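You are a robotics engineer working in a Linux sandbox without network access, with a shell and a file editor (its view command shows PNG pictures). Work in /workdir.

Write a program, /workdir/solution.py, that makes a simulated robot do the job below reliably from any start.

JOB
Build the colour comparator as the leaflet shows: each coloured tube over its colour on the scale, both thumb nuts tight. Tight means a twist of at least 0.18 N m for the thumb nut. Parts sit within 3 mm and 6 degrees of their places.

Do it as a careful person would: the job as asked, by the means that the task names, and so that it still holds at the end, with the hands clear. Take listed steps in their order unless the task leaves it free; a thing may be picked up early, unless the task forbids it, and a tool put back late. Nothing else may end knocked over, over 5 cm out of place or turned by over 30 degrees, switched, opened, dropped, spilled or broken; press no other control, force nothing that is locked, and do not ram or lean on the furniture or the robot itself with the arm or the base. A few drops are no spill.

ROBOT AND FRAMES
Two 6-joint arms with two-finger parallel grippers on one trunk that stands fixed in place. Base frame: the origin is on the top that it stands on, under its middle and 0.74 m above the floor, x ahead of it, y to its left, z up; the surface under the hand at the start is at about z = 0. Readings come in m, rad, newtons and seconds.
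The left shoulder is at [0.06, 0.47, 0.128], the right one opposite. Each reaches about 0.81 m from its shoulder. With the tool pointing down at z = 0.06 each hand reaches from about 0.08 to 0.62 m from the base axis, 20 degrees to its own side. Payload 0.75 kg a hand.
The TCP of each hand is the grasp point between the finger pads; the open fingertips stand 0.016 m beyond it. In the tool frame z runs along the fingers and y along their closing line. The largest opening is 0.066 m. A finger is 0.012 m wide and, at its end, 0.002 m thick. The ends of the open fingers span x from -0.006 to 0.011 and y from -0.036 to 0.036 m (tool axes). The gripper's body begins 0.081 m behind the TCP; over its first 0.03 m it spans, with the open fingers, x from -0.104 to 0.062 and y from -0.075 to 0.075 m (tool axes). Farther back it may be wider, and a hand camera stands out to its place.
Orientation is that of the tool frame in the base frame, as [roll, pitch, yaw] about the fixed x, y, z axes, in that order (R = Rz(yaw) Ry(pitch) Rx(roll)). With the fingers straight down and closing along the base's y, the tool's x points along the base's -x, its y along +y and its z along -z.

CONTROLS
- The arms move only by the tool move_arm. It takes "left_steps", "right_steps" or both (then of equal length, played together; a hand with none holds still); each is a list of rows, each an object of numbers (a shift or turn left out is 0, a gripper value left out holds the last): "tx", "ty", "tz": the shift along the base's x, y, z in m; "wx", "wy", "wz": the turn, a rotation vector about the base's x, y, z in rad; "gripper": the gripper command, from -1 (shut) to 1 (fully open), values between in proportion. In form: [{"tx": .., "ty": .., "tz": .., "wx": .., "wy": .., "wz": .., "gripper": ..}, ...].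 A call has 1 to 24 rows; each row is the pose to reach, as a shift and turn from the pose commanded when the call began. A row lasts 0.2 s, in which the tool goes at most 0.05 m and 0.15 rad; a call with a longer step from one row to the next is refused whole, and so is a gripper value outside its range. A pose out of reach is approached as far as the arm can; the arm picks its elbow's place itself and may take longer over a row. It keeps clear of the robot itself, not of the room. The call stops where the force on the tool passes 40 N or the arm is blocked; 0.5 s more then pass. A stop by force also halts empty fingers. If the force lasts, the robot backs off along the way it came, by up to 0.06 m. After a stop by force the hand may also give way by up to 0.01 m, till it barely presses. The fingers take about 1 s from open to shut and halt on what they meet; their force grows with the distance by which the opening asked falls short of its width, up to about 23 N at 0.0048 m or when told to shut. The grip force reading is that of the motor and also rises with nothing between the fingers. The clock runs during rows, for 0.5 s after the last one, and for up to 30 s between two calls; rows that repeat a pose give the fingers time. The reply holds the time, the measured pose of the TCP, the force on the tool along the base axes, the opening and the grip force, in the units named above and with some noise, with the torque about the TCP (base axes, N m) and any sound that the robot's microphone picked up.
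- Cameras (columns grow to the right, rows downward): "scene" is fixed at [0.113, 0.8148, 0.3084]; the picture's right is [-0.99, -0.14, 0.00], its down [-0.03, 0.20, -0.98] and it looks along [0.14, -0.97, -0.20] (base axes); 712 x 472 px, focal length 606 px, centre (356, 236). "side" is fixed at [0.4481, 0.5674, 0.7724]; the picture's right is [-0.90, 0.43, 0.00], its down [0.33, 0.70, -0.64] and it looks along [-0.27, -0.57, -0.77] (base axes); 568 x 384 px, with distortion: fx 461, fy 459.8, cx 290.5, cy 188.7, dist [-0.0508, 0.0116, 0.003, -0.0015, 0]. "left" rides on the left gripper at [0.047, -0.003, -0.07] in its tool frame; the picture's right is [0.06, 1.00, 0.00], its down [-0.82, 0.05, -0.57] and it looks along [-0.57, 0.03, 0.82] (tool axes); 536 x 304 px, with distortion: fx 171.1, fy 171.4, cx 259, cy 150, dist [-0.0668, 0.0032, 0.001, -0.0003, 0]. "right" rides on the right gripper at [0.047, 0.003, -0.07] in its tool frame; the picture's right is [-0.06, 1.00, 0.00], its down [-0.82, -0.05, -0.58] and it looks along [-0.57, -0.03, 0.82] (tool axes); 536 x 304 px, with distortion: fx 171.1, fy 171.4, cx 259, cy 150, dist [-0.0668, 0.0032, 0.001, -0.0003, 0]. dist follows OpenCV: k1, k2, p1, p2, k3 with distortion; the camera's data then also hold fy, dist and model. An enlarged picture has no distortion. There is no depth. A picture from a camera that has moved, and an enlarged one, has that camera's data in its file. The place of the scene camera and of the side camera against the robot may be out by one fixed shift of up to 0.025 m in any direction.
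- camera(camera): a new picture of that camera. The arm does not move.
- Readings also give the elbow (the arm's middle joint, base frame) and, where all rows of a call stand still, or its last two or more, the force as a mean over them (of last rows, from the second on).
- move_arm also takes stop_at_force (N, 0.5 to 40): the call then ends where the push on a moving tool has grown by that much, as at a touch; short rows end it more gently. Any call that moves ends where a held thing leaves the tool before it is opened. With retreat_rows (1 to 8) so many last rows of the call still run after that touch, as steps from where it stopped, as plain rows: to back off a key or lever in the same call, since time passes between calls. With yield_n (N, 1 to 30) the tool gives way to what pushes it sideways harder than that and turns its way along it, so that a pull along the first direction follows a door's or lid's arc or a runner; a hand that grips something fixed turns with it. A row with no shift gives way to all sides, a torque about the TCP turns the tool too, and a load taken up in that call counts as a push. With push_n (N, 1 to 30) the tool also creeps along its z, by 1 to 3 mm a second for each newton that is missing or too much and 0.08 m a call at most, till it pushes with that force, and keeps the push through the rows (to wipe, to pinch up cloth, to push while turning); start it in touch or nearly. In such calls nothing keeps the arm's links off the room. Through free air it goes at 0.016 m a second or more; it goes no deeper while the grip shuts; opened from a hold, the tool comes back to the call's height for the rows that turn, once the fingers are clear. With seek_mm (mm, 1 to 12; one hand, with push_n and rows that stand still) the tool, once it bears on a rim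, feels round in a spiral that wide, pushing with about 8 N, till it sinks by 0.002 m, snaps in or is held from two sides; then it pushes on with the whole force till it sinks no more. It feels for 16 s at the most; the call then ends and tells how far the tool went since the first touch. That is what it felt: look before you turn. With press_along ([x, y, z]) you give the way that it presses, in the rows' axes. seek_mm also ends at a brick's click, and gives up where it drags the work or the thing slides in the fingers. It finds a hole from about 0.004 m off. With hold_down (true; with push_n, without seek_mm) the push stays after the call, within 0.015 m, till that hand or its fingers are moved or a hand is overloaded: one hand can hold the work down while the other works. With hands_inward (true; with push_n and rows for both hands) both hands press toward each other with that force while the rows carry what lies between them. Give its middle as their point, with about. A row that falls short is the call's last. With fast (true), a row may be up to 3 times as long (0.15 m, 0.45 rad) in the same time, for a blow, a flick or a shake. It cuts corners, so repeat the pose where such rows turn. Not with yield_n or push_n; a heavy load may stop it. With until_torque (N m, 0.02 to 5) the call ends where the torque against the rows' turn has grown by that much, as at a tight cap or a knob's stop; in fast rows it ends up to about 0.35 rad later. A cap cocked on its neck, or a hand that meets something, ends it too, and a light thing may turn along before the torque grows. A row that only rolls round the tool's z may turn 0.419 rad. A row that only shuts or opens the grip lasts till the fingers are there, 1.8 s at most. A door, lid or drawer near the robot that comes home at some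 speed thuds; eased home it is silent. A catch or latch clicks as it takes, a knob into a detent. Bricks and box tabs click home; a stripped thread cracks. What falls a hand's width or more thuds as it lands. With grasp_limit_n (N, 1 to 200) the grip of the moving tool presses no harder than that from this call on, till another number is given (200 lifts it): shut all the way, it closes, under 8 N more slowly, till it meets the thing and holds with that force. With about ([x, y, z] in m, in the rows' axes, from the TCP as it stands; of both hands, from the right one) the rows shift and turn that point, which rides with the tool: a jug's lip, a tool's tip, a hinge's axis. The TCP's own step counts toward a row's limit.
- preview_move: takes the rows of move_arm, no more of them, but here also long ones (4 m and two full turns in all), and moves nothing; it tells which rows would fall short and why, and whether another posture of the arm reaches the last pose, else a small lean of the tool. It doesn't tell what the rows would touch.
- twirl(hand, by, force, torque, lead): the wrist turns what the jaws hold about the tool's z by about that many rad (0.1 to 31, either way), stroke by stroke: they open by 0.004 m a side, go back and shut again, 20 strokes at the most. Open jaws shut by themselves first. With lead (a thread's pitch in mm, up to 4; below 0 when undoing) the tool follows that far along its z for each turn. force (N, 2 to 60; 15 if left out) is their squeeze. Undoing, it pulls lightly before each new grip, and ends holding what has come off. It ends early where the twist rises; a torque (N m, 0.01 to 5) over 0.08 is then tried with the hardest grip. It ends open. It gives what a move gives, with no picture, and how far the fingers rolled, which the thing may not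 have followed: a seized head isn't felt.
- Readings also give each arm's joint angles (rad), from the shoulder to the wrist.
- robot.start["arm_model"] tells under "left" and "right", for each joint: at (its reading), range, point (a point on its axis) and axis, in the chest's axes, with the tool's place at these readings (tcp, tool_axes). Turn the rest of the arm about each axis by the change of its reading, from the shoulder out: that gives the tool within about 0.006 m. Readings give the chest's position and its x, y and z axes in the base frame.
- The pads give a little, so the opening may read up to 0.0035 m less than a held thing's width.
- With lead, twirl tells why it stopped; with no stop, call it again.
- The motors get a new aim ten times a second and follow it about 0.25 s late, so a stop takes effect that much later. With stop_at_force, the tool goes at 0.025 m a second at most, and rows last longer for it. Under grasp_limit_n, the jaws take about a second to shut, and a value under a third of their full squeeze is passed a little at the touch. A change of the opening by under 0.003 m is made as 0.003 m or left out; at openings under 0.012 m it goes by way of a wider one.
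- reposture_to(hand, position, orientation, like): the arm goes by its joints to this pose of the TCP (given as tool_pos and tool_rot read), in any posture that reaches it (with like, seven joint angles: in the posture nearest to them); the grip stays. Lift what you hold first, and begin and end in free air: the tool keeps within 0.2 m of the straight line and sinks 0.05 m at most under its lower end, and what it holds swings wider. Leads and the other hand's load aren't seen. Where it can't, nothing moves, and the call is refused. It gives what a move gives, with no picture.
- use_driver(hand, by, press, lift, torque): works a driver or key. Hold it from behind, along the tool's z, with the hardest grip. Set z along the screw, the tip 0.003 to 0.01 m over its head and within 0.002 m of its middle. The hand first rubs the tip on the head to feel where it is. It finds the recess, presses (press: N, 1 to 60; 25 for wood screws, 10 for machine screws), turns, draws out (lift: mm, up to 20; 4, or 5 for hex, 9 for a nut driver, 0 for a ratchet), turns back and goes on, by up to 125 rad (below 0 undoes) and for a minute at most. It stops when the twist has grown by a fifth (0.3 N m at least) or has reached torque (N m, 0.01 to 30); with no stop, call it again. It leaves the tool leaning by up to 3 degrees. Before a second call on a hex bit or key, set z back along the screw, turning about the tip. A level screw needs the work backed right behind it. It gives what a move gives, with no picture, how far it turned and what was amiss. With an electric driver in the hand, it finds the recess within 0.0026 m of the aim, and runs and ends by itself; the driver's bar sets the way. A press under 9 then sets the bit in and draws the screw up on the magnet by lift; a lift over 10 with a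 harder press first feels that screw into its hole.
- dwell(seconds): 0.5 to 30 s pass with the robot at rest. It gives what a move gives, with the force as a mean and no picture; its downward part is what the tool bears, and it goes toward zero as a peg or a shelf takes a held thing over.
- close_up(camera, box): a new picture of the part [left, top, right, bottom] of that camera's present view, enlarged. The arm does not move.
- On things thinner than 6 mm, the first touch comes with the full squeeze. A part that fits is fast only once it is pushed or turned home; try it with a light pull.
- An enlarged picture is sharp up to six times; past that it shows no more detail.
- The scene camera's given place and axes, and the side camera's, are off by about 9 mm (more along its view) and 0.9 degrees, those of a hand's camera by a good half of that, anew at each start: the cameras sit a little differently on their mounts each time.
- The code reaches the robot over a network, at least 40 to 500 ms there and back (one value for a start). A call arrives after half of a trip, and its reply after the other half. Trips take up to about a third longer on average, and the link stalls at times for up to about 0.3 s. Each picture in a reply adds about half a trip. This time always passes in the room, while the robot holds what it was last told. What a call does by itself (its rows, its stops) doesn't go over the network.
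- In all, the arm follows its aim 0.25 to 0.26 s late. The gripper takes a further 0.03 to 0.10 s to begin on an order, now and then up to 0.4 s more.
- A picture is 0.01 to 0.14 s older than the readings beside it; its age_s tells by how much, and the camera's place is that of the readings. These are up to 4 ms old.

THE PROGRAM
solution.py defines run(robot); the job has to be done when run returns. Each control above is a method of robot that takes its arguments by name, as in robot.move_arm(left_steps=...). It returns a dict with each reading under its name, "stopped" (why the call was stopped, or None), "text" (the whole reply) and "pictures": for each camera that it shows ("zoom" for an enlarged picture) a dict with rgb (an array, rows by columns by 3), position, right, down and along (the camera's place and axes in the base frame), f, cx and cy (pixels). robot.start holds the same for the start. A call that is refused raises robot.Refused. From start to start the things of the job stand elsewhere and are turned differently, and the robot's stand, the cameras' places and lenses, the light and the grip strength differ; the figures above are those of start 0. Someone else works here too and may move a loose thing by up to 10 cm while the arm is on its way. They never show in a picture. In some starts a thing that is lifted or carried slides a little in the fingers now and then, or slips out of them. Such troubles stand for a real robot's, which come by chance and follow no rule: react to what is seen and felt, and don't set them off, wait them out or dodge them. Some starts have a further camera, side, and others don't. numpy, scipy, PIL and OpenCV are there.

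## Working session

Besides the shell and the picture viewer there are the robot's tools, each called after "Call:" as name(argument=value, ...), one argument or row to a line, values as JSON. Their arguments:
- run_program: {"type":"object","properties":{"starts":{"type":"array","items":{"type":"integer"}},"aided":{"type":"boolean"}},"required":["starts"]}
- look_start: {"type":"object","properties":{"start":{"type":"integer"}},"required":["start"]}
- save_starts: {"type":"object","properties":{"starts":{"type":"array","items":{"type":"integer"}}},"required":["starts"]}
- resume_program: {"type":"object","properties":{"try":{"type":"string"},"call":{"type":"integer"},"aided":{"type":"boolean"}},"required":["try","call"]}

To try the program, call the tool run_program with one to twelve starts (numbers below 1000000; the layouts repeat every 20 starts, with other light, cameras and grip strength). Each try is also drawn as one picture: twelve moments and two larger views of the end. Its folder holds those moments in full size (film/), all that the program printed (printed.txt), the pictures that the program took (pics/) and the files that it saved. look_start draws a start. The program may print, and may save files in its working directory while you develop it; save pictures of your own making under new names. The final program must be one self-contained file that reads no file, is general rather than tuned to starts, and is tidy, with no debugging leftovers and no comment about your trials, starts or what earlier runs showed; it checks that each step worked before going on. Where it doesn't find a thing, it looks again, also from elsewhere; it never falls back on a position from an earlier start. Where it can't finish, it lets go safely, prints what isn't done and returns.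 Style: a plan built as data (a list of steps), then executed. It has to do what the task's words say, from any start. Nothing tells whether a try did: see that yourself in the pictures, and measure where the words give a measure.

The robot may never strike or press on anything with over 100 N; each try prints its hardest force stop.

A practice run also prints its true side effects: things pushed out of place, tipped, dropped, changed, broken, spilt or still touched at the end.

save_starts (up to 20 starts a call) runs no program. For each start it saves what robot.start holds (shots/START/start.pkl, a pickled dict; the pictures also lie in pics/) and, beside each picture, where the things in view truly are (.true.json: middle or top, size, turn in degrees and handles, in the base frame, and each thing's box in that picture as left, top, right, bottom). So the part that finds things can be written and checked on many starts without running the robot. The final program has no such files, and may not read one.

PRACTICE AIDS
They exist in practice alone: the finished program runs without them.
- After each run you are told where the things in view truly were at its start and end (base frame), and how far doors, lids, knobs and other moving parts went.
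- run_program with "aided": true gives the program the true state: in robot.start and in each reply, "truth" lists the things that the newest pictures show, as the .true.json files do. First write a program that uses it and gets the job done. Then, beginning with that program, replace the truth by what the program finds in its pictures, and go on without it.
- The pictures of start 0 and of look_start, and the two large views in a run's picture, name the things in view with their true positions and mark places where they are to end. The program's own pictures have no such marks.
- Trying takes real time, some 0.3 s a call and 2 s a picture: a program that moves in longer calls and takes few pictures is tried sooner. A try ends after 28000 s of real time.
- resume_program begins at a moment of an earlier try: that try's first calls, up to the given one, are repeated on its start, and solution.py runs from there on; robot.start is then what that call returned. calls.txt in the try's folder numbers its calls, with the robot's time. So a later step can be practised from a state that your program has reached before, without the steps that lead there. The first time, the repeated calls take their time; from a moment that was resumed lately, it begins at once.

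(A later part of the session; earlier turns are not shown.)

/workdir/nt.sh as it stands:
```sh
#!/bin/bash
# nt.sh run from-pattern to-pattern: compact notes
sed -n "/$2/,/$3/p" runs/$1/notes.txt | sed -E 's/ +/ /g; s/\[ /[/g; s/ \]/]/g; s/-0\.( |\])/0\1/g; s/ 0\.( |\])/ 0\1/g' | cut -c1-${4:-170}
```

```bash
cd /workdir && ./nt.sh 025_start46 'STEP stand the screen' 'STEP put the red' 220
```

```text
[106] STEP stand the screen in its slot
[106] == screen right strain 18.9 tilt 50 at [-29.84 0 54.18]
[114] fit 58 0.2s parts rest 0.95/0.81/73 d[-1.6 -2.1 4.2 -0.4 0.3 -0.4] | screen 0.84/0.16/289 d[1.3 1.8 4.4 0 -0.3 -0.5]
[114] fit 59 0.0s parts rest 0.93/0.84/74 d[-3.4 -1.8 3. -0.2 0.5 -0.4]
[114] fit 60 0.4s parts rest 0.93/0.80/73 d[0.7 -0.1 0.7 -0.1 -0.1 -0.1] | screen 0.94/0.12/357 d[-0.8 0.1 4.6 -0.4 0.9 -0.2]
[114] fit 61 0.0s parts rest 0.93/0.83/74 d[-0.2 0 0 0 0. 0]
[114] TROUBLE the screen is not seen where it should be
[124] fit 62 0.4s parts rest 0.85/0.74/166 d[0.1 0.3 -0.9 0 0.1 0.1] | top bar 0.98/0.98/518 d[0.2 0.1 -0.5 0 0.1 0.1] | screen 0.72/0.62/378 d[-0.1 -8.1 0.1 -5.6 -0.1 0.1]
[124] confirm parts rest 0 [0.84]
[130] fit 63 0.0s parts rest 0.92/0.97/121 d[-1.5 -1.3 0.7 -0.1 0.1 -0.2]
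[130] fit 64 0.0s screen 0.98/0.98/318 d[0. -0.1 0.3 0.1 0 0.]
[130] fit 65 0.5s screen 0.98/0.98/318 d[0. -0.1 0.3 0.1 0.1 0]
[130] fit 66 0.1s screen 0.98/0.98/318 d[0.2 -0.1 -4.9 0.1 -3.1 0]
[130] fit 67 0.5s screen 0.98/0.98/318 d[-0.4 -0.1 -4.9 0.1 3.3 0]
[130] fit 68 0.2s screen 0.98/0.98/318 d[0.1 -0.1 -10.1 0.1 0.1 0]
[130] confirm screen 0 [0.98 0.98 0.98 0.98 0.98]
[130] == screen right strain 19.3 tilt 50 at [29.84 0 54.18]
[136] fit 69 0.2s parts rest 0.90/0.74/68 d[2.3 0.5 -0.4 0.2 -0.5 0.2] | screen 0.97/0.95/277 d[-2.1 -0.5 -0.4 -0.3 0.6 0.2]
[140] fit 70 0.2s parts rest 0.94/0.93/69 d[0.8 0.3 0.1 0.1 -0.2 0] | screen 0.93/0.84/297 d[-0.7 -0.3 0 -0.1 0.3 0.1]
[141] grasp err [0.16 0.95 0.37 -0.32 -0.12 0.18]
[146] fit 71 0.0s screen 0.96/0.90/143 d[0. -0.4 0.3 -0.4 0 0.2]
[146] in hand [-0.72 -0.04 -1.11 -0.37 0.22 0.13] gap 1.7
[146] relay left tilt 10 at [-73.36 0 52.93]
[153] fit 72 0.1s screen 0.57/0.38/155 d[0.1 -0.1 -0.2 0 -0.1 0]
[158] fit 73 0.1s screen 0.84/0.21/210 d[0.2 1.4 -0.4 0.2 -0.1 -0.2]
[158] fit 74 0.0s screen 0.92/0.82/196 d[10.7 2.6 -2. 1.5 -0.3 -0.1]
[162] fit 75 0.1s screen 0.85/0.27/208 d[0.7 0.6 1.3 0.4 0 0.1]
[163] grasp err [0.17 0.35 -0.22 -0.01 0.18 -0.12]
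[164] TROUBLE the screen is not between the fingers
[168] short 0 strain 0.8
[172] own view -1.4260153908269888
[182] fit 76 0.0s parts rest 1.00/1.00/38 d[0.5 0.7 0.1 0.1 -0.1 0.3]
[182] fit 77 0.1s parts rest 0.76/0.37/102 d[-2.4 1.4 0.5 0.1 0.1 0.1]
[182] fit 78 0.1s screen 0.58/0.26/161 d[1.8 -2.3 0.3 -0.6 -2.5 0.1]
[182] fit 79 0.1s screen 0.33/0.09/301 d[4.1 0 -2.7 0 -1.7 -0.8]
[182] fit 80 0.0s screen 0.96/0.73/310 d[-4.3 -0.2 -5.3 -0.8 -4.5 -0.1]
[182] fit 81 0.3s screen 0.94/0.58/162 d[0. 0.3 0.1 -0.1 0 -0.2]
[182] ANEW 1 2
[191] fit 82 0.0s parts rest 0.98/0.93/41 d[0.2 0.5 0.1 0.1 -0.1 0.1]
[191] fit 83 0.0s parts rest 0.79/0.63/70 d[-0.1 -0.2 0.1 0 0 0.2]
[191] fit 84 0.0s screen 0.95/0.87/173 d[0.1 0.2 0 0 0 -0.1]
[191] fit 85 0.1s screen 0.89/0.48/313 d[-1.1 -0.3 0.3 -0.3 0 0.]
[191] miss (0, 0, 20, 2) [2.99 -1.71 0.45 3. -0.77 0.69] lean 0.5 sd 0.24
[200] fit 86 0.0s parts rest 1.00/1.00/42 d[0. 0.2 -0.1 0 0 0]
[200] fit 87 0.1s parts rest 0.80/0.93/70 d[-0.2 -0.3 0 0 0 0.1]
[200] fit 88 0.0s screen 0.86/0.61/176 d[0.2 0.1 -0.2 -0.1 -0.1 0]
[200] fit 89 0.1s screen 0.90/0.35/313 d[-0.1 -0.1 0.1 -0.1 0 0.1]
[200] miss (0, 0, 20, 2) [1.91 0.55 -0.74 1.92 1.32 -0.38] lean 0.3 sd 0.23
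[209] fit 90 0.0s parts rest 0.98/0.93/42 d[0 -0.1 0 0 0 0.]
[209] fit 91 0.0s parts rest 0.80/0.93/71 d[-0.1 0.3 0 0. 0 0]
[209] fit 92 0.0s screen 0.89/0.77/174 d[0.1 0.1 0 -0.1 0 -0.1]
[209] fit 93 0.1s screen 0.89/0.35/315 d[-0.1 -0.3 0.8 -0.1 0 0]
[209] miss (0, 0, 20, 2) [1.77 1.22 0.12 1.76 1.23 -0.13] lean 0.3 sd 0.23
[210] , approached as far as the arm can: row 6 (row 6: joint 5 at its end (1 is at the shoulder); short by 0.003 m and 0.0 rad)
right joints allow a turn a
[211] TROUBLE the right arm did not get through: out of reach
[213] relay left tilt 30 at [-72.27 0 55.36]
[222] fit 94 0.0s screen 0.97/0.90/173 d[0. 0.1 -0.1 -0.1 -0.1 -0.1]
[228] fit 95 0.2s screen 0.74/0.10/352 d[-1.6 2.1 0.1 -0.4 0.1 0.4]
[228] fit 96 0.2s screen 0.55/0.20/342 d[-5.8 1.6 4.9 -0.9 0.1 0.8]
[233] fit 97 0.2s screen 0.77/0.09/408 d[0.7 0.6 0.4 0.5 -0.3 -0.3]
[233] fit 98 0.4s screen 0.77/0.20/405 d[0.2 0.6 -0.5 0.5 -0.3 -0.3]
[234] grasp err [0.42 -0.48 1.66 0.2 0.09 -0.21]
[241] fit 99 0.0s screen 0.90/0.55/374 d[-0.1 -0.2 -2.7 -0.6 0.5 0.2]
[241] in hand [-0.31 0.07 -0.8 0.39 0.19 -0.42] gap 2.0
[241] short 0 strain 2.4
[245] own view 0.8855404355862042
[256] fit 100 0.0s comparator block 0.83/0.52/562 d[0 -0.1 0 0.4 0 0.1]
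[256] fit 101 0.1s comparator block 0.78/0.68/710 d[0.3 -0.6 0.6 0.2 -0.2 0.1]
[256] fit 102 0.0s screen 0.93/0.56/374 d[-0.6 0 0 0 0.2 0]
[256] fit 103 0.1s screen 0.60/0.07/287 d[1.7 -0.3 -1.5 0 -0.5 0]
[256] fit 104 0.4s screen 0.72/0.58/288 d[3.4 -0.1 -1.5 0 -0.6 -0.1]
[256] fit 105 0.0s screen 0.89/0.65/376 d[-0.1 0 -0.1 -0.1 0 0]
[256] ANEW 1 2
[266] fit 106 0.0s comparator block 0.78/0.58/492 d[0.4 -0.1 0 0.1 0 0.1]
[266] fit 107 0.1s comparator block 0.71/0.62/903 d[-0.3 0.2 0.4 0 0 -0.1]
[266] fit 108 0.0s screen 0.88/0.59/373 d[-0.1 0 0 0 0.1 0]
[266] fit 109 0.1s screen 0.73/0.60/308 d[0.1 -0.2 1. -0.3 -0.2 0.1]
[266] miss (-15, 2, 38, 6) [0.63 -0.25 0.89 0.73 -0.59 1.85] lean 0.2 sd 0.16
[275] fit 110 0.0s comparator block 0.76/0.60/453 d[0. -0.1 0.3 0 0. 0]
[275] fit 111 0.2s comparator block 0.68/0.58/1023 d[-0.3 0.1 0 0 0 -0.1]
[275] fit 112 0.0s screen 0.88/0.61/370 d[-0.2 0 -0.2 0 0.1 0]
[275] fit 113 0.1s screen 0.63/0.57/274 d[0.3 -0.4 -0.4 -0.2 0 0.1]
[275] miss (-15, 2, 24, 6) [-0.74 -0.22 -1.88 -0.84 -0.52 -2.86] lean 0.3 sd 0.16
[275] miss (-15, 2, 24, 6) [-0.74 -0.22 -1.88 -0.84 -0.52 -2.86] lean 0.3 sd 0.16
[284] fit 114 0.1s comparator block 0.68/0.65/487 d[0. -0.3 0 -0.2 -0.1 0]
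[284] fit 115 0.2s comparator block 0.70/0.65/975 d[-0.1 0.2 0.3 0 0.1 0]
[284] fit 116 0.1s screen 0.70/0.45/367 d[-0.1 0.5 0 -0.1 0 0.3]
[284] fit 117 0.1s screen 0.67/0.31/264 d[-0.1 0 -0.1 0.1 -0.2 0.1]
[284] miss (-15, -2.7, 23, 6) [-1.91 0.35 -1.95 -1.95 1.32 -2.35] lean 0.1 sd 0.16
[284] miss (-15, -2.7, 23, 6) [-1.91 0.35 -1.95 -1.95 1.32 -2.35] lean 0.1 sd 0.16
[293] fit 118 0.0s comparator block 0.83/0.68/412 d[0. -0.4 -0.1 0.1 -0.1 0.1]
[293] fit 119 0.1s comparator block 0.66/0.56/984 d[0.1 0.1 0 0 0 -0.1]
[293] fit 120 0.0s screen 0.88/0.63/364 d[-0.2 -0.2 -0.1 0.1 0.2 -0.2]
[293] fit 121 0.1s screen 0.66/0.28/267 d[0. 0 -0.1 0.1 0.1 0]
[293] miss (0.3, -1.5, 22, 6) [-0.53 0.92 0.7 -0.61 1.3 -0.01] lean 0.2 sd 0.17
[293] miss (0.3, -1.5, 22, 6) [-0.53 0.92 0.7 -0.61 1.3 -0.01] lean 0.2 sd 0.17
[302] fit 122 0.1s comparator block 0.65/0.48/404 d[0.4 -0.2 0.3 -0.1 -0.1 0]
[302] fit 123 0.1s comparator block 0.73/0.67/967 d[-0.3 -0.2 0.1 -0.1 0 0.]
[302] fit 124 0.0s screen 0.91/0.76/300 d[-0.7 0.1 0.3 0.1 0.1 0]
[302] fit 125 0.1s screen 0.52/0.46/223 d[0.4 0.3 0.3 0 -0.2 0]
[302] miss (1, -1.3, 20, 0) [-1.26 0.58 -0.61 -1.26 0.42 -1.45] lean 0.3 sd 0.17
[302] miss (1, -1.3, 20, 0) [-1.26 0.58 -0.61 -1.26 0.42 -1.45] lean 0.3 sd 0.17
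[308] seated False [0. 0 0. 0 0. 0]
[316] fit 126 0.6s comparator block 0.74/0.61/1440 d[0.3 -0.8 -0.1 -0.6 0 -0.1]
[316] fit 127 0.2s screen 0.98/0.43/264 d[0.6 1.3 -1.2 0.4 0 0]
[316] fit 128 0.2s screen 0.58/0.25/270 d[-1.5 2. -15.5 7.4 -2.2 0.4]
[316] fit 129 0.2s screen 0.96/0.44/395 d[0.5 0.4 -5.8 -0.7 -2.3 -0.1]
[316] fit 130 0.2s screen 0.96/0.43/364 d[1.2 0.4 -10.9 -0.7 -4.1 -0.2]
[316] fit 131 0.2s screen 0.93/0.93/290 d[2.9 -6.3 -15.8 -8.2 -4.4 -0.8]
[316] fit 132 0.2s screen 0.55/0.31/231 d[2.5 0.6 -12.3 3.8 -0.6 0.5]
[316] fit 133 0.2s screen 0.63/0.25/395 d[-3.5 1.2 -4.2 2.3 0.6 -0.1]
[316] fit 134 0.1s screen 0.65/0.29/404 d[1.2 2.1 -2. 2. -1.8 -0.1]
[316] fit 135 0.2s screen 0.85/0.44/400 d[-4.8 1.6 -11.7 -1.1 -3.3 -0.3]
[316] fit 136 0.2s screen 0.97/0.41/273 d[-0.8 0.4 -11. -0.7 4.3 0.1]
[316] fit 137 0.2s screen 0.98/0.99/265 d[-0.4 1.5 -17.1 0.7 2.3 0]
[316] fit 138 0.2s screen 0.78/0.51/400 d[-7.7 2. -7.3 -1.3 2.5 -0.3]
[316] fit 139 0.2s screen 0.62/0.48/426 d[0.9 -2.3 0.4 -5.4 -0.9 -0.3]
[316] fit 140 0.2s screen 0.96/0.43/306 d[-2.9 0.3 -16.2 -0.8 6. 0.3]
[316] fit 141 0.2s screen 0.52/0.43/318 d[-1.4 -5.4 6.2 -8.9 2.7 0.6]
[316] fit 142 0.2s screen 0.94/0.34/404 d[-0.6 0.5 -26. -0.8 2.7 0]
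[316] fit 143 0.1s screen 0.64/0.47/302 d[-1.2 -2.4 -5. -8.7 -2.1 0]
[316] confirm screen 10 [0.7 0.41 0.7 0.7 0.93 0.43 0.44 0.47 0.65 0.69 0.99 0.65 0.55 0.69 0.47 0.64 0.55]
[316] STEP put the red tube over its colour
```

```bash
cd /workdir && cat src/h_handling.py
```

```text
# ---------------------------------------------------------------- picking and placing

SHORT_ENDINGS = (0, 2, 4, 8, 12)


def easiest(grasps, strain):
    """The least sum of awkwardness and strain that one of the grasps has, and that grasp."""
    best = np.inf, None
    for grasp, cost in zip(*grasps):
        if cost < best[0] - 0.3 and (total := cost + strain(grasp)) < best[0]:
            best = total, grasp
    return best


def leading_end(tool):
    """Which end of a long part, +1 or -1 along x, the camera of a tool with this pose looks toward."""
    return -1 if tool[0, 0] > 0 else 1


class Insertion:
    """Brings the part that an arm holds into a seat, with a look after every move."""

    def __init__(self, scene, arm, seat):
        self.scene, self.arm, self.part, self.seat, self.entry = scene, arm, arm.held, seat, seat.entry
        grasp = inv(self.part.relative())
        for self.short in SHORT_ENDINGS:
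            strain = scene.ways_to_put(arm, self.part, grasp, seat, self.short)
            if np.isfinite(strain.min()):
                break
        else:
            raise Trouble(f"the {self.part.name} cannot be seated from this grasp")
        note('short', self.short, 'strain %.1f' % strain.min())
        self.symmetry = self.part.kind.symmetries()[strain.argmin()]
        self.lead = leading_end(self.symmetry @ grasp)
        self.cameras, self.watched_from, self.aside = [arm], [], np.eye(4)

    def goal(self, stage):
        return self.seat.pose() @ self.aside @ self.entry.pose(stage, self.lead) @ self.symmetry

    def tool_for(self, stage):
        return self.goal(stage) @ inv(self.part.relative())

    def miss(self, stage):
        """By how many mm both ends of the part lie off a stage, in the seat's axes."""
        ends = np.array([(side * self.entry.span / 2 * MM, 0, 0) for side in (-1, 1)])
        out = (apply(self.part.pose(), ends) - apply(self.goal(stage), ends)) @ self.seat.pose()[:3, :3] / MM  # dev
        note('miss', stage, out.ravel()[:6 if self.entry.span else 3], 'lean %.1f' % (lean(inv(self.goal(stage)) @ self.part.pose()) / DEG), 'sd', '%.2f' % self.doubt())
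        return (apply(self.part.pose(), ends) - apply(self.goal(stage), ends)) @ self.seat.pose()[:3, :3] / MM

    def lag(self, stage):
        """By how many mm the leading end has stayed beside a stage, and either end above it."""
        miss = self.miss(stage)
        return np.r_[miss[int(self.lead > 0), :2], miss[:, 2].max()]

    def stuck(self, stage):
        lag = self.lag(stage)
        return lag[2] > self.entry.lag or np.abs(lag[:2]).max() > self.entry.play

    def doubt(self):
        """The standard deviation, in mm, of where the part lies across the seat."""
        estimator = self.scene.filter
        _, jacobian = estimator.predict(self.seat.holder or self.arm, [self.part])
        return np.sqrt(np.linalg.eigvalsh(jacobian[:2] @ estimator.cov @ jacobian[:2].T).max()) / MM

    def move(self, stage, speed, free=False):
        self.arm.slide(self.tool_for(stage), speed, free)

    def wiggle(self, stage):
        """Press on toward a stage and a little past it, in a small circle."""
        x, y, z = self.seat.pose()[:3, :3] @ np.clip(self.lag(stage), (-2, -2, 0), (2, 2, 5)) * MM
        angle = np.arange(11) * np.pi / 4
        radius = np.r_[0, np.full(9, 1.2), 0] * MM
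        circle = shift(radius * np.cos(angle) - x, radius * np.sin(angle) - y, -z)
        self.arm.follow(circle @ self.tool_for(stage), 0.02, rest=1, free=False)

    def watch(self):
        """Look with the other hand's camera too, from a place where it has not been yet."""
        other = self.arm.partner
        if self.seat.holder:
            other.grip(FULL_GAP)
            with suppress(NoWay):
                self.scene.go_to_view(other, self.part.position(), [self.part, self.seat.holder], (0.2, 0.26, 0.33), self.watched_from)
                self.cameras = [self.arm, other]
        self.watched_from.append(other.q)
        self.look()

    def look(self):
        """See where the part lies against its seat. Where a camera disagrees, see if it has slid far in the fingers."""
        scene, part, holder = self.scene, self.part, self.seat.holder
        if not part.kind.fills(self.arm.gap) and np.hypot(*self.miss(self.entry.gate)[0, :2]) < 20:
            part.seat = self.seat
        scene.check_fingers(self.arm, part)
        shots = {eyes: scene.photograph(eyes, part.spots()) for eyes in self.cameras}

        def seeing(frame, noise, cameras=self.cameras, **options):
            frame.blur(noise)
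            return [eyes for eyes in cameras if scene.register(eyes, shots[eyes], [frame], **options)]

        if holder and not (seeing(holder, spread_of((0.15, 0.15, 0), (0, 0, 0.05))) or seeing(holder, scene.NUDGE, tries=16)):
            raise scene.missing(holder)
        agreed = seeing(part, part.pad_noise((0.7, 0.03, 0.7), (0.03, 0.7, 0.03)))
        if len(agreed) < len(self.cameras):
            before = part.local, scene.filter.state.copy(), scene.filter.cov.copy()
            anew = seeing(part, part.pad_noise((4, 0.03, 4), (0.03, 5, 0.03)), sorted(self.cameras, key=agreed.count),
                          tries=24, share=0.6 if agreed else 0.5)
            note('ANEW', len(agreed), len(anew))
            if len(anew) <= len(agreed):
                part.local, scene.filter.state, scene.filter.cov = before
            if not agreed + anew:
                raise Trouble(f"the {part.name} is not seen in the fingers")

    def line_up(self):
        """Come down to the gate, always from above so that the joints trail alike, till the aim is good."""
        for attempt in range(7):
            self.move(self.entry.hover, 0.04, free=True)
            self.move(self.entry.gate, 0.025, free=True)
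            self.look()
            if self.doubt() > 0.55 and len(self.watched_from) < 3:
                note('doubt', self.doubt())
                self.watch()
            if np.hypot(*self.miss(self.entry.gate)[:, :2].T).max() < self.entry.tolerance * (1 + 0.15 * attempt):
                return

    def sink(self):
        """Go in stage by stage. Where the part sticks, draw it out again and return False."""
        for stage in self.entry.inside:
            self.move(stage, 0.02)
            self.look()
            if self.stuck(stage):
                note('WIGGLE')
                self.wiggle(stage)
                self.look()
            if self.stuck(stage):
                rise = self.miss(self.entry.gate)[:, 2].min() * -MM
                self.arm.slide(shift(z=rise + 3 * MM) @ self.arm.pose(), 0.03)
                note('JAM')
                return False
        self.move((0, 0, self.short + 2, 0), 0.04)
        self.move((0, 0, self.short or -3, 0), 0.02)
        return True

    def run(self):
        scene, arm, holder = self.scene, self.arm, self.seat.holder
        scene.make_way(arm)
        scene.go_to(arm, self.tool_for(self.entry.above), rest=1)
        note('own view', holder and scene.view_merit(arm, self.tool_for(self.entry.gate), [holder]))
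        if holder and (self.entry.watched or arm.shunned or scene.view_merit(arm, self.tool_for(self.entry.gate), [holder]) < -0.7):
            self.watch()
        else:
            self.look()
        for jams in range(5):
            self.line_up()
            if self.sink():
                return
            if len(self.cameras) == 1 or jams % 2:
                self.watch()
            self.aside = shift(*scene.random.normal(size=2) * 0.25 * jams * MM)
        raise Trouble(f"the {self.part.name} did not go in")


class Handler(Surveyor):
    """Picks parts up and puts them into their seats."""

    HOVER = 35 * MM
    MIDDLE = (0.24, 0)

    # -- choosing

    def strain(self, arm, tools, gap, ignore):
        """How awkward each way (a row of tool poses) is for the arm; infinite where it cannot go."""
        ignore = [*ignore, *arm.partner.body()]
        joints, room = arm.solve(tools)
        room = room.min(1)
        strain = np.where(room > 0.03, 0.05 / (room + 0.02).clip(0.01) + 0.25 * np.abs(joints[:, 0, 3])
                          + 0.03 * np.abs(joints[:, 0, 5]) + likeness(joints[:, 0], arm.shunned), np.inf)
        from_foot = np.linalg.norm(apply(tools[:, 0], arm.shape.corners)[..., :2] - arm.kin.shoulder[:2], axis=-1).min(1)
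        strain += 3 * ramp(-from_foot, -0.125, -0.095)
        spare = np.full(len(tools), np.inf)
        for stage in range(tools.shape[1]):
            open_ways = np.flatnonzero(np.isfinite(strain) & (spare > 1 * MM))
            if len(open_ways):
                found = self.clearance(arm, tools[open_ways, stage], gap, carrying=[], ignore=ignore)
                spare[open_ways] = np.minimum(spare[open_ways], found)
        return np.where(spare > 1 * MM, strain + 4 * MM / spare.clip(1 * MM), np.inf)

    def ways_to_take(self, arm, part, grasp):
        """The strain of taking the part with this grasp, for each of its symmetries."""
        tools = part.pose() @ part.kind.symmetries() @ grasp
        top = max(self.HOVER, part.seat.entry.hover[2] * MM)
        return self.strain(arm, shift(z=np.array([0, 0.5, 1]) * top) @ tools[:, None], part.kind.opening * MM, [part])

    def ways_to_put(self, arm, part, grasp, seat, short=0):
        """The strain of seating the part from this grasp, or of ending so many mm short, for each of its symmetries."""
        stages = (0, 0, short, 0), seat.entry.gate, seat.entry.above
        ways = [seat.pose() @ [seat.entry.pose(stage, leading_end(tool)) for stage in stages] @ tool
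                for tool in part.kind.symmetries() @ grasp]
        return self.strain(arm, np.array(ways), (part.kind.width + 8) * MM, [part])

    def grasp_to_put(self, arm, part, seat, side):
        return easiest(part.kind.grasps(side), lambda grasp: self.ways_to_put(arm, part, grasp, seat).min())

    def choose_grasp(self, part, seat):
        """The least strain with which the part gets to the seat, the grasp, and the arm that takes it.
        Only where neither arm can do it alone is the part to be passed on."""
        def whole_way(arm, grasp):
            strain = self.ways_to_take(arm, part, grasp).min()
            return strain if np.isinf(strain) else strain + self.ways_to_put(arm, part, grasp, seat).min()

        options = [(*easiest(part.kind.grasps(), partial(whole_way, arm)), arm) for arm in self.arms]
        if all(grasp is None for _, grasp, _ in options):
            for arm, side in product(self.arms, part.kind.sides):
                strain, grasp = easiest(part.kind.grasps(side), lambda grasp: self.ways_to_take(arm, part, grasp).min())
                options.append((10 + strain + self.grasp_to_put(arm.partner, part, seat, -side)[0], grasp, arm))
        return min(options, key=lambda option: option[0])

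    # -- checking

    def jostle(self, part):
        """Allow for a touch on the part having shifted what it stands in."""
        for holder in part.with_holder()[:-1]:
            holder.blur(spread_of((0.5, 0.5, 0), (0, 0, 0.15)))

    def spot(self, arm, part):
        """Look at a standing part and its holder, allowing for a small shift. Tells whether it was seen."""
        views, frames = self.photograph(arm, part.spots()), part.with_holder()
        if part in self.register(arm, views, frames, 8, share=0.6):
            return True
        part.blur(part.kind.seated * 1.5)
        frames[0].blur(self.NUDGE)
        return part in self.register(arm, views, frames, 16)

    def aim_at(self, arm, part):
        if not self.spot(arm, part):
            raise self.missing(part)

    def check_fingers(self, arm, part):
        if not part.kind.fills(arm.gap):
            raise Trouble(f"the {part.name} is not between the fingers")

    def sits(self, arm, part, seat):
        """Whether the part is seen in the seat: a round one at a glance from where the arm is, else on a closer search."""
        self.jostle(part)
        glance = part.kind.round and part in self.look(arm, part.with_holder(), part.spots(), tries=8, share=0.62)
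        note('seated', glance, mmdeg(inv(seat.pose()) @ part.pose()))
        return glance and seat.holds(part) or self.confirm_in(part, seat) and seat.holds(part)

    # -- taking and leaving

    def close_on(self, arm, part, grasp):
        """From above the grasp, come down by sight and take hold of the part."""
        self.aim_at(arm, part)
        arm.slide(shift(z=20 * MM) @ part.pose() @ grasp, 0.06, free=True)
        self.aim_at(arm, part)
        arm.slide(part.pose() @ grasp, 0.04)
        note('grasp err', mmdeg(inv(part.pose() @ grasp) @ arm.pose()))
        arm.grip(0)
        self.check_fingers(arm, part)
        off = to_twist(inv(grasp) @ inv(part.pose()) @ arm.pose()) * (1, 0, 1, 0, 1, 0)
        self.jostle(part)
        if part.parent is None:
            part.seat = Seat(None, on_table(*part.position()[:2], heading(part.pose())), FLAT)
        part.put(arm, inv(grasp @ from_twist(off)), np.zeros(6))
        part.blur(part.pad_noise((1, 0.25, 1), (0.4, 1.5, 0.3)))
        arm.held = part

    def check_hold(self, arm):
        self.check_fingers(arm, arm.held)
        self.look(arm, [arm.held], arm.held.spots())

    def pick(self, part, seat):
        """Lift the part in a grasp that suits its way to the seat."""
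        strain, grasp, arm = self.choose_grasp(part, seat)
        if np.isinf(strain):
            raise Trouble(f"no arm can bring the {part.name} to its place")
        note('==', part.name.replace(' ', '_'), arm.name, 'strain %.1f' % strain, 'tilt %.0f' % (180 - lean(grasp) / DEG), 'at', grasp[:3, 3] / MM)
        self.make_way(arm)
        arm.grip(part.kind.opening * MM, grasp_limit_n=200)
        strain = self.ways_to_take(arm, part, grasp)
        spins = part.kind.symmetries()[np.argsort(strain)[:np.isfinite(strain).sum()]]
        part.spin(spins[self.go_to_any(arm, shift(z=self.HOVER) @ part.pose() @ spins @ grasp, 1, self.HOVER)])
        self.close_on(arm, part, grasp)
        arm.slide(shift(z=part.seat.entry.hover[2] * MM) @ arm.pose(), 0.06)
        self.check_hold(arm)
        note('in hand', mmdeg(part.relative() @ grasp), 'gap %.1f' % (arm.gap / MM))

    def hand_over(self, giver, seat):
        """Pass a long part to the other hand, high above the middle of the bench."""
        part, taker = giver.held, giver.partner
        side = np.sign(inv(part.relative())[0, 3])
        grasp = self.grasp_to_put(taker, part, seat, -side)[1]
        if grasp is None:
            raise Trouble(f"the {taker.name} arm cannot take the {part.name} over")
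        note('relay', taker.name, 'tilt %.0f' % (180 - lean(grasp) / DEG), 'at', grasp[:3, 3] / MM)
        self.make_way(giver)
        taker.grip(part.kind.opening * MM, grasp_limit_n=200)
        across = turn(2, side * np.sign(giver.kin.shoulder[1]) * np.pi / 2)
        self.go_to(giver, pose(across, (*self.MIDDLE, 0.15)) @ inv(part.relative()), rest=1)
        self.check_hold(giver)
        self.go_to(taker, shift(z=self.HOVER) @ part.pose() @ grasp, rest=1)
        self.close_on(taker, part, grasp)
        giver.held = None
        giver.grip(part.kind.opening * MM)
        giver.slide(giver.pose() @ shift(z=-40 * MM), 0.06)
        self.check_hold(taker)
        note('in hand', mmdeg(part.relative() @ grasp), 'gap %.1f' % (taker.gap / MM))

    def let_go(self, arm, seat):
        arm.relax()
        arm.grip((arm.held.kind.width + 9) * MM)
        arm.held.settle(seat)
        arm.held = None
        arm.slide(shift(z=25 * MM) @ arm.pose(), 0.06)
        arm.synchronise()

    def place(self, arm, seat):
        part = arm.held
        Insertion(self, arm, seat).run()
        self.let_go(arm, seat)
        if not self.sits(arm, part, seat):
            raise self.missing(part)

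    def transfer(self, part, seat):
        """Bring a part from where it stands, or from the hand that holds it, into the seat."""
        if part.parent not in self.arms:
            if part.seat is seat and self.sits(self.free_arm(part.position()), part, seat):
                return
            self.pick(part, seat)
        arm = part.parent
        if all(np.isinf(self.ways_to_put(arm, part, inv(part.relative()), seat, short).min()) for short in SHORT_ENDINGS):
            if 0 in part.kind.sides:
                note('relay')
                self.set_down(arm, self.MIDDLE)
                self.pick(part, seat)
            elif part.kind.sides:
                self.hand_over(arm, seat)
        self.place(part.parent, seat)

    def set_down(self, arm, near):
        """Leave what an arm holds on the free spot of the bench that is nearest to a point (x, y)."""
        part = arm.held
        x, y, yaw = grid(np.arange(0.14, 0.5, 0.04), np.arange(-0.4, 0.41, 0.04), np.array([0, -0.6, 0.6]))
        places = pose(turn(2, heading(part.pose()) + yaw), np.c_[x, y, 0 * x])
        places = places[np.argsort(np.hypot(x - near[0], y - near[1]) + 0.03 * np.abs(yaw))]
        tools = shift(z=25 * MM) @ places @ inv(part.relative())
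        tools = tools[arm.solve(tools)[1] > 0.15]
        self.make_way(arm)
        self.go_to_any(arm, tools[self.clearance(arm, shift(z=-5 * MM) @ tools, FULL_GAP) > 18 * MM], rest=1)
        arm.slide(shift(z=-part.position()[2] - 2 * MM) @ arm.pose(), 0.02)
        self.let_go(arm, Seat(None, on_table(*part.position()[:2], heading(part.pose())), FLAT))

    def withdraw(self, arm):
        """Free an arm from whatever it was at, and raise it till it is clear."""
        arm.synchronise()
        if arm.held and not arm.held.kind.fills(arm.gap):
            arm.held.settle(arm.held.seat)
            arm.held = None
        if not arm.held and arm.gap < 32 * MM:
            arm.grip(arm.gap + 12 * MM, grasp_limit_n=200)
        tools = shift(z=np.arange(0, 0.14, 0.01)) @ arm.pose()
        tools = tools[:1 + np.cumprod(arm.solve(tools[1:])[1] > 0.03).sum()]
        clear = np.flatnonzero(self.clearance(arm, tools, ignore=arm.partner.body()) > 12 * MM)
        best = clear[0] if len(clear) else len(tools) - 1
        if best:
            arm.slide(tools[best], 0.05)


# ---------------------------------------------------------------- turning nuts

class Tightening:
    """Screws a nut that stands on its stud down into a seat, by strokes of the last joint of the handier arm."""

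    def __init__(self, scene, nut, seat):
        self.scene, self.nut, self.seat = scene, nut, seat
        rolls = {arm: self.free_roll(arm) for arm in scene.arms}
        self.arm = max(rolls, key=lambda arm: len(rolls[arm]) - 30 * np.linalg.norm(arm.kin.shoulder - nut.position()))
        self.tools = rolls[self.arm]
        if len(self.tools) < 5:
            raise Trouble("no arm has room to turn the nut")
        self.first, self.last = self.arm.solve(self.tools[[0, -1]])[0][:, 5]
        note('tighten', self.arm.name, 'roll %.1f %.1f' % (self.first, self.last), 'lean %.0f' % (180 - lean(self.tools[0]) / DEG))

    def round_head(self, rotation):
        """The tool pose with this rotation from which the fingertips close on the nut's head."""
        return pose(rotation, self.nut.position((0, 0, 10.5))) @ shift(z=-11.5 * MM)

    def free_roll(self, arm):
        """Tool poses for the longest roll that this arm can make; near the end of its reach the tool leans a little."""
        x, y, _ = self.nut.position() - arm.kin.shoulder
        for tilt in np.arange(8) * DEG:
            tool = self.round_head(pointing(np.arctan2(y, x), tilt))
            if arm.solve(shift(z=15 * MM) @ tool)[1] > 0.15:
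                break
        tools = tool @ pose(turn(2, np.linspace(-2.8, 2.8, 29) - arm.solve(tool)[0][5]))
        spare = self.scene.clearance(arm, tools, 40 * MM, ignore=self.scene.riders(self.seat.holder) + arm.partner.body())
        free = (spare > 10 * MM) & (arm.solve(shift(z=15 * MM) @ tools)[1] > 0.03)
        return max((tools[run[free[run]]] for run in np.split(np.arange(len(tools)), np.flatnonzero(~free))), key=len)

    def take_hold(self, roll, **options):
        """Roll the open fingers back, bring the wrist's axis onto the stud, and shut them on the nut's head."""
        scene, arm, axes = self.scene, self.arm, self.tools[0]
        arm.roll(roll, 0.4)
        for attempt in range(4):
            self.nut.blur(spread_of((0.05, 0.05, 0.7), 0))
            scene.jostle(self.nut)
            scene.aim_at(arm, self.nut)
            goal = self.round_head(axes[:3, :3] @ turn(2, heading(inv(axes) @ arm.pose())))
            note('centre', (arm.position() - goal[:3, 3]) / MM)
            if np.linalg.norm((arm.position() - goal[:3, 3]) * (1, 1, 0.5)) < (1.3 + 0.3 * attempt) * MM:
                break
            arm.slide(goal, 0.04)
            arm.relax()
        arm.grip(0, **options)
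        scene.check_fingers(arm, self.nut)

    def run_down(self):
        """Turn the nut with a light grip, stroke by stroke, till it meets the bar. Returns the idle torque."""
        arm, idle, turned = self.arm, [], 0
        while turned < 70:
            self.take_hold(self.first, grasp_limit_n=10)
            reply = arm.roll(self.last, 0.3, until_torque=0.1)
            self.scene.check_fingers(arm, self.nut)
            turned += max(arm.q[5] - self.first, 1)
            height = (inv(self.seat.pose()) @ self.nut.pose())[2, 3] / MM
            note('stroke', 'turned %.1f height %.1f' % (turned, height), reply[arm.name + "_moment"][2], (reply['stopped'] or '')[:18])
            arm.grip(38 * MM, grasp_limit_n=200)
            if not reply["stopped"]:
                idle.append(reply[arm.name + "_moment"][2])
                continue
            arm.synchronise()
            if height < 2.5:
                return np.median(idle or [0.06])
        raise Trouble("the nut does not run down")

    def pull_tight(self, idle):
        """Turn the nut on with the full grip, in small steps, till the twist is well above what is asked."""
        arm = self.arm
        for _ in range(3):
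            self.take_hold(self.first + self.scene.random.uniform(0, 0.5))
            twists = [0, 0]
            while len(twists) < 27 and np.mean(twists[-2:]) < 1.4 * TIGHT:
                reply = arm.send(np.tile(arm.aim + (0, 0, 0, 0, 0, 0.03), (2, 1)))
                twists.append(reply[arm.name + "_moment"][2] - idle)
            note('twists', np.array(twists[2:]), 'friction', idle)
            self.scene.check_fingers(arm, self.nut)
            arm.relax()
            arm.grip(38 * MM)
            if np.convolve(twists, (0.5, 0.5)).max() > 1.25 * TIGHT:
                return
        raise Trouble("the nut did not come tight")

    def run(self):
        scene, arm = self.scene, self.arm
        scene.make_way(arm)
        arm.grip(38 * MM, grasp_limit_n=200)
        scene.go_to(arm, shift(z=15 * MM) @ self.tools[0], rest=1)
        self.pull_tight(self.run_down())
        arm.slide(shift(z=18 * MM) @ arm.pose(), 0.06)
        arm.synchronise()
        if not scene.sits(arm, self.nut, self.seat):
            raise scene.missing(self.nut)
```

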